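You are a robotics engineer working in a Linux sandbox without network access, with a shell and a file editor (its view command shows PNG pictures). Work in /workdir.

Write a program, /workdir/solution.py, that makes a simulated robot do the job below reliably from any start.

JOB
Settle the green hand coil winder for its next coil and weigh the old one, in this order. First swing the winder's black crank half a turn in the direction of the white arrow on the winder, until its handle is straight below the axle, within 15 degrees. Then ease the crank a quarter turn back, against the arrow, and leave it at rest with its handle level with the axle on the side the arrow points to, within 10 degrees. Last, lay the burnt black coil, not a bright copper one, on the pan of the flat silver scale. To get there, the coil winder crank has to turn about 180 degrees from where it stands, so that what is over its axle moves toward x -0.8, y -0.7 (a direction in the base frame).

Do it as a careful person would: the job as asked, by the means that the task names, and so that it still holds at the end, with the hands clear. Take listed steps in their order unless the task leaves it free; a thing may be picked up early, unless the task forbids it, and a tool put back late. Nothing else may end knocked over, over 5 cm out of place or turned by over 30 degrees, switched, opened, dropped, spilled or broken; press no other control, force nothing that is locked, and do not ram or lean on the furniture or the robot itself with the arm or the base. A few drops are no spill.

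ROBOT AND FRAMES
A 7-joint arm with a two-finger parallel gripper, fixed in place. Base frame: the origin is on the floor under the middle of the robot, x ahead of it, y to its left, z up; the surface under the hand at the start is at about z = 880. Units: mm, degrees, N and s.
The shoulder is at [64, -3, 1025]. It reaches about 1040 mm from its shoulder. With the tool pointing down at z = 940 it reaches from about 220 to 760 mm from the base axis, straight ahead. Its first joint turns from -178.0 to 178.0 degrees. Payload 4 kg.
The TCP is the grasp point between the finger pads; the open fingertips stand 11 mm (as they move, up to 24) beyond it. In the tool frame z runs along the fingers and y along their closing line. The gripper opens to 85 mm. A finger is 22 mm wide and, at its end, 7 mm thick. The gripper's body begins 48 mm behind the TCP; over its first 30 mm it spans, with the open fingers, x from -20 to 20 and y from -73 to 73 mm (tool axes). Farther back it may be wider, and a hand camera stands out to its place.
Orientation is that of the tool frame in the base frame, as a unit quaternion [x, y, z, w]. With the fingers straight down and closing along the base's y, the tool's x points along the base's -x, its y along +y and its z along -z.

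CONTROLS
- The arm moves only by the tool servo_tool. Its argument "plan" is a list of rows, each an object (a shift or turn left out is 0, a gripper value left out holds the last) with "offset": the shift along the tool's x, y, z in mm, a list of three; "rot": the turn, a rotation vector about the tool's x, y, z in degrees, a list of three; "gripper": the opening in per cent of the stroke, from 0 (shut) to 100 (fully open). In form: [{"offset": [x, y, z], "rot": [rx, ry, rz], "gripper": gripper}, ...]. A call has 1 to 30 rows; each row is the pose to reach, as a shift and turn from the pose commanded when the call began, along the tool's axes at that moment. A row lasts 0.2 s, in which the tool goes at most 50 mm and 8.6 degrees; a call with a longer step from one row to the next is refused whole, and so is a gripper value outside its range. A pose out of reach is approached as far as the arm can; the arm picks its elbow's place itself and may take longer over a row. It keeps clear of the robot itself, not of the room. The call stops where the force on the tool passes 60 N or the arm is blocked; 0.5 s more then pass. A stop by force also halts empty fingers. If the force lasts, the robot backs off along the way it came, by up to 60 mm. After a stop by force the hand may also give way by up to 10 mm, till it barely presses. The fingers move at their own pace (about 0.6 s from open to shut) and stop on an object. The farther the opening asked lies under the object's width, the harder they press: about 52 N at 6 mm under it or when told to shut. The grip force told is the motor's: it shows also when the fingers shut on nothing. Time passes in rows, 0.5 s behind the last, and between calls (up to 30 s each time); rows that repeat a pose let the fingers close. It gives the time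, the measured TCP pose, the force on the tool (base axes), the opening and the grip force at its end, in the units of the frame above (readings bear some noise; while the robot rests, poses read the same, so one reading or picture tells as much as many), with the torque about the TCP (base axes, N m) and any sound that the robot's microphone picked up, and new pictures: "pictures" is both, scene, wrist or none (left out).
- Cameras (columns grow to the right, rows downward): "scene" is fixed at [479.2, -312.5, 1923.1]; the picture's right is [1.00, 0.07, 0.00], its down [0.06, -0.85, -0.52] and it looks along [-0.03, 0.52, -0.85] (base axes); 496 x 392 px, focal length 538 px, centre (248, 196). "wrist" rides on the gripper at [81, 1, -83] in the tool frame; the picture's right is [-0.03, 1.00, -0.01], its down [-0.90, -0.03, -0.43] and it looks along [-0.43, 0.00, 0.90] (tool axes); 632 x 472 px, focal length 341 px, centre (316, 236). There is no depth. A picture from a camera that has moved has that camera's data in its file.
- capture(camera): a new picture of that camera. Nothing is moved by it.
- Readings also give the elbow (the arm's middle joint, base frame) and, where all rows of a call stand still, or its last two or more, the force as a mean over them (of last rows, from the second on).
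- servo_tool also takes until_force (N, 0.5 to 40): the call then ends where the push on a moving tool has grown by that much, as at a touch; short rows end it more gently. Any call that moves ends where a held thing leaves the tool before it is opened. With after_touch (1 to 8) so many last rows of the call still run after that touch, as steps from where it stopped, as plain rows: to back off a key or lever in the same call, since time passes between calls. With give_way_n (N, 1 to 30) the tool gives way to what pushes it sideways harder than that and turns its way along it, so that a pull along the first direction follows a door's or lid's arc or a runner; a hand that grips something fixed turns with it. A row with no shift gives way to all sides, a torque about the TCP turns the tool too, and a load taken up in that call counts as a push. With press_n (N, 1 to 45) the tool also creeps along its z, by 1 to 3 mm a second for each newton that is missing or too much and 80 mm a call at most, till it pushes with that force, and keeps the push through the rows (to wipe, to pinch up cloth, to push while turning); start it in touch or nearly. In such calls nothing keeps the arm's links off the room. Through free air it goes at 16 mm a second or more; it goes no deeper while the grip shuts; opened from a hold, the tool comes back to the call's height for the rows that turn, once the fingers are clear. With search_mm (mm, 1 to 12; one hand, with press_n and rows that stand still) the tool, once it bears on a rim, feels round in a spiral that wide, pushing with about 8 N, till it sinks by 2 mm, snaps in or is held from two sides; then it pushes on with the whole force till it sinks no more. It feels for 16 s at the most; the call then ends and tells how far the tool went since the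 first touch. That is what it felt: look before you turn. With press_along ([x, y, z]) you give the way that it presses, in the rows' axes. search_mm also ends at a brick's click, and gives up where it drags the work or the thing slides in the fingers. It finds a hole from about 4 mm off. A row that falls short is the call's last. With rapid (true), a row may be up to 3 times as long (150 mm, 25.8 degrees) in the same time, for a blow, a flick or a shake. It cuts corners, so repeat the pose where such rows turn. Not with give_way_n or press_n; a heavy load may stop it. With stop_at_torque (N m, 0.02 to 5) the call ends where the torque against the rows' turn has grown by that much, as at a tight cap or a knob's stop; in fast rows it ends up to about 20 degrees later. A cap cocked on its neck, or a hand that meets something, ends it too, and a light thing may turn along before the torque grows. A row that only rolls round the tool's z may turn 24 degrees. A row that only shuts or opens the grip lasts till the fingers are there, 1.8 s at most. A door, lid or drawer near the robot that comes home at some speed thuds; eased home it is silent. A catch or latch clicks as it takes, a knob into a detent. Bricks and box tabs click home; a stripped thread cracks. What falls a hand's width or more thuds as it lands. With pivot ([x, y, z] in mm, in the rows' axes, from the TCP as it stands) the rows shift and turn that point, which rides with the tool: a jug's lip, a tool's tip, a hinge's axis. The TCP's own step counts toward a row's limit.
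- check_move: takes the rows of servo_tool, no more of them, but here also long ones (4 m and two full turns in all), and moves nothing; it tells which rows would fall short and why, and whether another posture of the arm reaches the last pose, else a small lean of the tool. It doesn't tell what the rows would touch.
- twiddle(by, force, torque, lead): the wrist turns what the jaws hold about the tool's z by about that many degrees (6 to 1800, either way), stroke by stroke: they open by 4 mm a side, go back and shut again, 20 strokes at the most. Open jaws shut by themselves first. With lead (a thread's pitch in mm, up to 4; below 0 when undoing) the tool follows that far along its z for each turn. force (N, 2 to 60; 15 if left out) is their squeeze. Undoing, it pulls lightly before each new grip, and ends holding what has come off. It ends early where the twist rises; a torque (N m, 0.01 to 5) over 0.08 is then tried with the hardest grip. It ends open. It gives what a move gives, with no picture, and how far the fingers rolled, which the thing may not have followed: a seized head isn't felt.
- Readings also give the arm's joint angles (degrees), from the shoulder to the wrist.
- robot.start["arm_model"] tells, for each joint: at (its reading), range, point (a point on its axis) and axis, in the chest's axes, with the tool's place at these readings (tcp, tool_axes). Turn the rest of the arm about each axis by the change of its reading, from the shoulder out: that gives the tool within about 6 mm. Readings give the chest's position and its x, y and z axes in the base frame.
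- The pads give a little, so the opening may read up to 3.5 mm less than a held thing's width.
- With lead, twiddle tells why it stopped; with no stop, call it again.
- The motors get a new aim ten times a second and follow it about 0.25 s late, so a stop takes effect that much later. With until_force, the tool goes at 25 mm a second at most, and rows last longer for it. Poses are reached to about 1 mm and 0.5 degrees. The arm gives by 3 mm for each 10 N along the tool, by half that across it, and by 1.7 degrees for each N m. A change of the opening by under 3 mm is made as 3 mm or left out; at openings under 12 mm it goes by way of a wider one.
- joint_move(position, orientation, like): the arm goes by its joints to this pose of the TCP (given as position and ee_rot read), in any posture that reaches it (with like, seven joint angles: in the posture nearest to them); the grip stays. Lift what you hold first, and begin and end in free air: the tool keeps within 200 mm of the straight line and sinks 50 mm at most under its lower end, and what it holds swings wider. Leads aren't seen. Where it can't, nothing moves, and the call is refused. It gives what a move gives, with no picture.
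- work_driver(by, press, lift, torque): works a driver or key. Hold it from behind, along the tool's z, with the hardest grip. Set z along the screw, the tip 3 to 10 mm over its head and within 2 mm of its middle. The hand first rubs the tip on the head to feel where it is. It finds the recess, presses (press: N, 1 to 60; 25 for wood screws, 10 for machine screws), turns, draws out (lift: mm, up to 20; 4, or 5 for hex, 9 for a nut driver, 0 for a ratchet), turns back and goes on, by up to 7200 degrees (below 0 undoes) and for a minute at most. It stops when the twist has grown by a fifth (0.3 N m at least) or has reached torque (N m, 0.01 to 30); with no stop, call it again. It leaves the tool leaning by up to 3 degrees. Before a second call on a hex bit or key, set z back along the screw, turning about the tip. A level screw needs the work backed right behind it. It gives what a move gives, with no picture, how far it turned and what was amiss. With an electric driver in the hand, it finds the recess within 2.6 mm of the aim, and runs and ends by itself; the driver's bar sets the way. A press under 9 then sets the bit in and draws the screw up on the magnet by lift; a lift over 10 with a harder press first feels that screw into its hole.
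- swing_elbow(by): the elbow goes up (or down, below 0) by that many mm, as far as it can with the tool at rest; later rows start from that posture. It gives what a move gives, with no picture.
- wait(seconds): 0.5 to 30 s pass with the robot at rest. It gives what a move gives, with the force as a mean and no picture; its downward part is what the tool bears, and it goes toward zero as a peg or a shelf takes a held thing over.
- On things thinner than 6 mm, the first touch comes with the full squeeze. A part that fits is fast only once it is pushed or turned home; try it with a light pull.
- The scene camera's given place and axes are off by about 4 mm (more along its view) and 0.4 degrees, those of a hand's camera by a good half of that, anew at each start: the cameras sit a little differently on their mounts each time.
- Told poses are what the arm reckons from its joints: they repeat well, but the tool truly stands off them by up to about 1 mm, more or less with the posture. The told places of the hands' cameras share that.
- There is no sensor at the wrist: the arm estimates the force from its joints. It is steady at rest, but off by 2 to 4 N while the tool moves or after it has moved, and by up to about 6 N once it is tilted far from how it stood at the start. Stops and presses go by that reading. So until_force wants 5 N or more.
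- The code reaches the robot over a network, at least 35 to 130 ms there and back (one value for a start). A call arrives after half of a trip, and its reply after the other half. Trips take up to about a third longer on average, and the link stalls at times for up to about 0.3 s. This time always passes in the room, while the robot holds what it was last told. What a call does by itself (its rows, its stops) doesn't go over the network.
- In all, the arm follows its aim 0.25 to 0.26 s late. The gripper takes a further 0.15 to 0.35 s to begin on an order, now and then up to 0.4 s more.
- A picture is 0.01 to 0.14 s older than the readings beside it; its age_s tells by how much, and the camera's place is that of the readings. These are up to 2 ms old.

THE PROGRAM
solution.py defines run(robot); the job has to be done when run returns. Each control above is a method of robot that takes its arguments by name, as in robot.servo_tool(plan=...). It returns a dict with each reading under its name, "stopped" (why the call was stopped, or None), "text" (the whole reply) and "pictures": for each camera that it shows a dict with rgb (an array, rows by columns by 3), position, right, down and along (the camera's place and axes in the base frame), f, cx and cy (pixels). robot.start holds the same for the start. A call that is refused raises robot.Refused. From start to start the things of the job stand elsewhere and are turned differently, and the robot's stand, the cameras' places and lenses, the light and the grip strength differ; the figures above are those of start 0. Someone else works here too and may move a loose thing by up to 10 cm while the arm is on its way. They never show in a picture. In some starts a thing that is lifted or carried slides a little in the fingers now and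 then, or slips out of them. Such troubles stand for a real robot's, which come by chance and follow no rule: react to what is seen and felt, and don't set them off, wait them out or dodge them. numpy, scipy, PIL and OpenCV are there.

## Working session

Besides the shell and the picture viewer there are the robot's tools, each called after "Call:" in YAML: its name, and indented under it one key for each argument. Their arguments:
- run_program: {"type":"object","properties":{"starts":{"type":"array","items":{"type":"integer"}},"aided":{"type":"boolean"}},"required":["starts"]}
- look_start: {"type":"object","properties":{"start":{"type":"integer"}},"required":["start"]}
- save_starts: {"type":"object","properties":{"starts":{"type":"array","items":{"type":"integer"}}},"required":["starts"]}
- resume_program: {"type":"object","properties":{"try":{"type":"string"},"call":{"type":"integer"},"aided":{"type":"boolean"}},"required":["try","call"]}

Start 0 reads:
t: 0.0
position: [338.1, 311.3, 1240.2]
ee_rot: [0.0, 1.0, 0.0, 0.001]
force: [0.0, 0.0, 0.0]
moment: [0.0, 0.0, 0.0]
grip_width: 85.1
grasp_force: 0.0
joint angles: [50.7, 17.6, 4.6, 49.2, -1.4, 113.1, 133.1]
elbow: [145.1, 95.2, 1426.1]
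chest position: [0.0, 0.0, 1024.9]
chest axes: [[1.0, 0.0002, 0.0], [-0.0002, 1.0, 0.0], [0.0, 0.0, 1.0]]
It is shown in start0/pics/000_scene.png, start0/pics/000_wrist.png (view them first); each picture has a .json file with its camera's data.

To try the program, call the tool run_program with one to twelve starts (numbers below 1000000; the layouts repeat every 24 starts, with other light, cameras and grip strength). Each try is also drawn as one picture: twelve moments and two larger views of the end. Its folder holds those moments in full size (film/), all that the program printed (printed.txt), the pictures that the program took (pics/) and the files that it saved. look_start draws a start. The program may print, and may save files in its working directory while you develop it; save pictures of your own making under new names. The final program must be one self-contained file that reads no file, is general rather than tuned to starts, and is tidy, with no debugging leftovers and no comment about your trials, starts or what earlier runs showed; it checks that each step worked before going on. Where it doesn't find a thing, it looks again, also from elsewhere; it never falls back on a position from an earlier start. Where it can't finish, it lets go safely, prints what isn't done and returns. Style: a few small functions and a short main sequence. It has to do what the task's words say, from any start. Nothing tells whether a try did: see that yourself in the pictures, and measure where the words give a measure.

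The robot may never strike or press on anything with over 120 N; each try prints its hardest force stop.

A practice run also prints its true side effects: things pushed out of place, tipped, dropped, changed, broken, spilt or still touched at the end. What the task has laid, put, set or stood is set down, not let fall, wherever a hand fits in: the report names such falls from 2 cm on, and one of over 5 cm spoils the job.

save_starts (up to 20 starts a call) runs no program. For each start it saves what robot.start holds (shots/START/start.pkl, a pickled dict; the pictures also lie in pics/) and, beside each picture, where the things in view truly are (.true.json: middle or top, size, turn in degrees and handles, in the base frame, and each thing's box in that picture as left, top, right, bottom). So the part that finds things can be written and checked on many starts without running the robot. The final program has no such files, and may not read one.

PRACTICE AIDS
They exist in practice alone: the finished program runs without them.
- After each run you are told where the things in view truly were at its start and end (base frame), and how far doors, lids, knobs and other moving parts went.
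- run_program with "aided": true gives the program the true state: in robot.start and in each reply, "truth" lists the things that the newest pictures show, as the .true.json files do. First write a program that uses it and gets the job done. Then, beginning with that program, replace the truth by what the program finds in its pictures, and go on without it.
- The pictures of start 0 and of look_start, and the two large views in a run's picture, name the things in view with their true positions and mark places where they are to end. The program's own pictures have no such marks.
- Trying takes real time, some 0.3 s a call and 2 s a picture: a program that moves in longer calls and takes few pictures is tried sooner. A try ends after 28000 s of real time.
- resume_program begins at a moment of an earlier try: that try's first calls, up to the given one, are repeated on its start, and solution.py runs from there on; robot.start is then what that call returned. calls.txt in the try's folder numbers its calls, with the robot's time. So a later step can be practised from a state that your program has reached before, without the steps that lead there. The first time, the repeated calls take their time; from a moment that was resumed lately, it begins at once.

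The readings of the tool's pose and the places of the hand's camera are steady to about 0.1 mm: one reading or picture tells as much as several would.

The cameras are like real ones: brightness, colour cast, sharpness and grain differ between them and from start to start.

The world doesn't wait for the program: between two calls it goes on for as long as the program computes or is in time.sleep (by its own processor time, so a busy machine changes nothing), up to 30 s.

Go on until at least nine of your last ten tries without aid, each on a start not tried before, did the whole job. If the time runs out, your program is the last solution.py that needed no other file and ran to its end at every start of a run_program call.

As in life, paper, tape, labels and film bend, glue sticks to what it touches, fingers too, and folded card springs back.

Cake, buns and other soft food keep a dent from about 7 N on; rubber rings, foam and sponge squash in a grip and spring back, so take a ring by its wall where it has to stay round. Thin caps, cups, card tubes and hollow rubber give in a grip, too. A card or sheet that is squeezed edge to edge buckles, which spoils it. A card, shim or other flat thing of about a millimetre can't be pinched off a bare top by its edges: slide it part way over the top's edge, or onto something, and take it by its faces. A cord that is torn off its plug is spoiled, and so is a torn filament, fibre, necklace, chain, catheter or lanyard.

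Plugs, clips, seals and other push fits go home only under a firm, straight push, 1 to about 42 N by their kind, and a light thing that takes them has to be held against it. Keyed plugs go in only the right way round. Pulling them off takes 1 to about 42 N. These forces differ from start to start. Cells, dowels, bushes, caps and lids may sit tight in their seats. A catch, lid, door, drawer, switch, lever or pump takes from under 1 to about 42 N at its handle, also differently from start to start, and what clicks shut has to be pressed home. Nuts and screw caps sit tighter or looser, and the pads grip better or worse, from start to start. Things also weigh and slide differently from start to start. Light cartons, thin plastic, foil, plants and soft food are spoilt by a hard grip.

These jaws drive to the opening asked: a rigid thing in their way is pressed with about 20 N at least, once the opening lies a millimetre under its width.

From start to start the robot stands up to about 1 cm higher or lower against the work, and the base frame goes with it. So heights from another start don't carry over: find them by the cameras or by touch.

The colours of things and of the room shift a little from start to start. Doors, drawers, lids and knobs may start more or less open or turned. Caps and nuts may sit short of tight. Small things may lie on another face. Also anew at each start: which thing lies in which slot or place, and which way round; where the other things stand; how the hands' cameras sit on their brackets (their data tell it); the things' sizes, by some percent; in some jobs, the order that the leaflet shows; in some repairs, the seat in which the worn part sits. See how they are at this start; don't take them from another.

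```bash
cd /workdir; ls -R . | head -50; cat start0/pics/*.json
```

```text
.:
pics
start0

./pics:

./start0:
pics

./start0/pics:
000_scene.json
000_scene.png
000_wrist.json
000_wrist.png
{"position": [479.2, -312.5, 1923.1], "right": [0.9978, 0.0658, 0.0], "down": [0.0561, -0.8509, -0.5223], "along": [-0.0344, 0.5211, -0.8528], "f": 538.5, "cx": 248.0, "cy": 196.0, "age_s": 0.086}{"position": [257.0, 312.0, 1322.8], "right": [0.028, 0.9996, 0.0093], "down": [0.9031, -0.0294, 0.4284], "along": [0.4285, -0.0035, -0.9035], "f": 341.3, "cx": 316.0, "cy": 236.0, "age_s": 0.093}
```

View /workdir/start0/pics/000_scene.png

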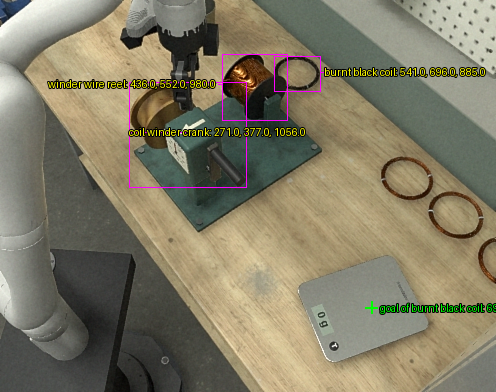

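View /workdir/start0/pics/000_wrist.png

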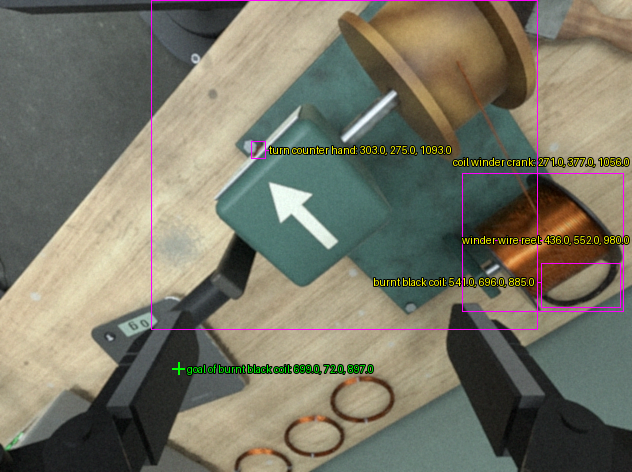

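Call:
save_starts:
  starts: [0,1,2,3,4,5,6,7,8,9,10,11,12,13,14,15]

```text
shots/0: start.pkl, pics/000_scene.true.json, pics/000_wrist.true.json
shots/1: start.pkl, pics/000_scene.true.json, pics/000_wrist.true.json
shots/2: start.pkl, pics/000_scene.true.json, pics/000_wrist.true.json
shots/3: start.pkl, pics/000_scene.true.json, pics/000_wrist.true.json
shots/4: start.pkl, pics/000_scene.true.json, pics/000_wrist.true.json
shots/5: start.pkl, pics/000_scene.true.json, pics/000_wrist.true.json
shots/6: start.pkl, pics/000_scene.true.json, pics/000_wrist.true.json
shots/7: start.pkl, pics/000_scene.true.json, pics/000_wrist.true.json
shots/8: start.pkl, pics/000_scene.true.json, pics/000_wrist.true.json
shots/9: start.pkl, pics/000_scene.true.json, pics/000_wrist.true.json
shots/10: start.pkl, pics/000_scene.true.json, pics/000_wrist.true.json
shots/11: start.pkl, pics/000_scene.true.json, pics/000_wrist.true.json
shots/12: start.pkl, pics/000_scene.true.json, pics/000_wrist.true.json
shots/13: start.pkl, pics/000_scene.true.json, pics/000_wrist.true.json
shots/14: start.pkl, pics/000_scene.true.json, pics/000_wrist.true.json
shots/15: start.pkl, pics/000_scene.true.json, pics/000_wrist.true.json
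```

Call:
look_start:
  start: 1

```text
t: 0.0
position: [71.4, -369.4, 1230.7]
ee_rot: [-0.001, 1.0, 0.0, -0.001]
force: [0.0, 0.0, 0.0]
moment: [0.0, 0.0, 0.0]
grip_width: 85.2
grasp_force: 0.0
joint angles: [-69.1, 9.8, 25.6, 62.2, -4.3, 108.8, -86.9]
elbow: [81.1, -72.1, 1439.0]
chest position: [0.2, 0.1, 1024.8]
chest axes: [[1.0, 0.0, 0.0], [0.0, 1.0, 0.0], [0.0, 0.0, 1.0]]
pictures: runs/002_start1/pics/000_scene.png, runs/002_start1/pics/000_wrist.png
```

```bash
cd /workdir; ls shots/0 shots/0/pics; cat shots/0/pics/*.true.json; python -c "
import pickle
d=pickle.load(open('shots/0/start.pkl','rb'))
for k,v in d.items():
    if k!='pictures': print(k,v)
    else:
        for c in v: print(c,{a:(b if a!='rgb' else b.shape) for a,b in v[c].items()})
"; nproc; python -c "import cv2,scipy,numpy;print(cv2.__version__,scipy.__version__,numpy.__version__)"; pip list 2>/dev/null
```

```text
shots/0:
pics
start.pkl

shots/0/pics:
000_scene.json
000_scene.png
000_scene.true.json
000_wrist.json
000_wrist.png
000_wrist.true.json
{"time_s": 0.0, "things": [{"name": "coil winder crank", "centre": [271.0, 377.0, 1056.0], "handles": [[411.0, 217.0, 1130.0]], "moves": "turns", "axis": [0.66, -0.75, 0.0], "pivot": [335.0, 303.0, 1050.0], "now": 0.0, "shut_open": [0.0, 360.0], "box": [129, 82, 246, 187]}, {"name": "burnt black coil", "centre": [541.0, 696.0, 885.0], "size": [122.0, 122.0, 11.0], "yaw": 120.0, "tilt": 0, "foot_top_z": [879.0, 890.0], "box": [274, 56, 320, 91]}, {"name": "wire scale pan", "top": [699.0, 72.0, 897.0], "size": [146.0, 140.0], "yaw": -67.0}, {"name": "turn counter hand", "centre": [303.0, 275.0, 1093.0], "moves": "turns", "axis": [0.75, 0.66, 0.0], "pivot": [303.0, 275.0, 1090.0], "now": 0.0, "shut_open": [0.0, 360.0]}, {"name": "winder wire reel",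 "centre": [436.0, 552.0, 980.0], "moves": "turns", "axis": [0.66, -0.75, 0.0], "pivot": [436.0, 552.0, 980.0], "now": 0.0, "shut_open": [0.0, 360.0], "box": [222, 54, 287, 120]}]}{"time_s": 0.0, "things": [{"name": "coil winder crank", "centre": [271.0, 377.0, 1056.0], "handles": [[411.0, 217.0, 1130.0]], "moves": "turns", "axis": [0.66, -0.75, 0.0], "pivot": [335.0, 303.0, 1050.0], "now": 0.0, "shut_open": [0.0, 360.0], "box": [151, 0, 537, 329]}, {"name": "burnt black coil", "centre": [541.0, 696.0, 885.0], "size": [122.0, 122.0, 11.0], "yaw": 120.0, "tilt": 0, "foot_top_z": [879.0, 890.0], "box": [541, 263, 620, 307]}, {"name": "wire scale pan", "top": [699.0, 72.0, 897.0], "size": [146.0, 140.0], "yaw": -67.0}, {"name": "turn counter hand", "centre": [303.0, 275.0, 1093.0], "moves": "turns", "axis": [0.75, 0.66, 0.0], "pivot": [303.0, 275.0, 1090.0], "now": 0.0, "shut_open": [0.0, 360.0], "box": [251, 141, 265, 158]}, {"name": "winder wire reel", "centre": [436.0, 552.0, 980.0], "moves": "turns", "axis": [0.66, -0.75, 0.0], "pivot": [436.0, 552.0, 980.0], "now": 0.0, "shut_open": [0.0, 360.0], "box": [462, 173, 623, 311]}]}stopped None
text t: 0.0
position: [338.1, 311.3, 1240.2]
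ee_rot: [0.0, 1.0, 0.0, 0.001]
force: [0.0, 0.0, 0.0]
moment: [0.0, 0.0, 0.0]
grip_width: 85.1
grasp_force: 0.0
joint angles: [50.7, 17.6, 4.6, 49.2, -1.4, 113.1, 133.1]
elbow: [145.1, 95.2, 1426.1]
chest position: [0.0, 0.0, 1024.9]
chest axes: [[1.0, 0.0002, 0.0], [-0.0002, 1.0, 0.0], [0.0, 0.0, 1.0]]
t 0.0
position [338.1, 311.3, 1240.2]
ee_rot [0.0, 1.0, 0.0, 0.001]
force [0.0, 0.0, 0.0]
moment [0.0, 0.0, 0.0]
grip_width 85.1
grasp_force 0.0
joint angles [50.7, 17.6, 4.6, 49.2, -1.4, 113.1, 133.1]
elbow [145.1, 95.2, 1426.1]
chest position [0.0, 0.0, 1024.9]
chest axes [[1.0, 0.0002, 0.0], [-0.0002, 1.0, 0.0], [0.0, 0.0, 1.0]]
scene {'position': array([ 479.2, -312.5, 1923.1]), 'right': array([0.9978, 0.0658, 0.    ]), 'down': array([ 0.0561, -0.8509, -0.5223]), 'along': array([-0.0344,  0.5211, -0.8528]), 'f': 538.5, 'cx': 248.0, 'cy': 196.0, 'age_s': 0.086, 'rgb': (392, 496, 3)}
wrist {'position': array([ 257. ,  312. , 1322.8]), 'right': array([0.028 , 0.9996, 0.0093]), 'down': array([ 0.9031, -0.0294,  0.4284]), 'along': array([ 0.4285, -0.0035, -0.9035]), 'f': 341.3, 'cx': 316.0, 'cy': 236.0, 'age_s': 0.093, 'rgb': (472, 632, 3)}
arm_model {'at': [50.74, 17.59, 4.64, 49.21, -1.44, 113.11, 133.15], 'range': [[-175.0, 175.0], [-126.0, 126.0], [-175.0, 175.0], [2.0, 145.0], [-175.0, 175.0], [-117.0, 117.0], [-175.0, 175.0]], 'point': [[60.0, 0.0, -128.4], [64.2, -3.4, 0.0], [109.3, 41.8, 200.5], [144.9, 95.4, 400.9], [271.1, 239.7, 483.0], [337.5, 310.9, 524.9], [337.8, 311.2, 357.4]], 'axis': [[0.0, 0.0, 1.0], [-0.7743, 0.6328, 0.0], [-0.1912, -0.234, -0.9532], [-0.723, 0.6904, -0.0245], [-0.6275, -0.6711, -0.3947], [-0.73, 0.6834, -0.0014], [-0.0026, -0.0008, 1.0]], 'slides': [False, False, False, False, False, False, False], 'tcp': [338.2, 311.3, 215.4], 'tool_axes':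 [[-1.0, -0.0006, -0.0026], [-0.0006, 1.0, 0.0008], [0.0026, 0.0008, -1.0]]}
2
4.12.0 1.16.1 2.3.5
```

```bash
cd /workdir; mkdir -p tmp; cat > mont.py <<'E'
import pickle,sys,numpy as np,cv2
from PIL import Image
def mont(ims,cols):
    h=max(i.shape[0] for i in ims);w=max(i.shape[1] for i in ims)
    rows=(len(ims)+cols-1)//cols
    o=np.zeros((rows*h,cols*w,3),np.uint8)
    for k,i in enumerate(ims):
        o[k//cols*h:k//cols*h+i.shape[0],k%cols*w:k%cols*w+i.shape[1]]=i
    return o
if __name__=='__main__':
  for cam in ['scene','wrist']:
    for g in range(2):
        ims=[]
        for s in range(g*8,g*8+8):
            d=pickle.load(open(f'shots/{s}/start.pkl','rb'))
            im=d['pictures'][cam]['rgb'].copy()
            cv2.putText(im,str(s),(5,25),0,0.9,(255,0,0),2)
            ims.append(im)
        Image.fromarray(mont(ims,3)).save(f'tmp/{cam}{g}.png')
E
python mont.py
```

```text
(no output)
```

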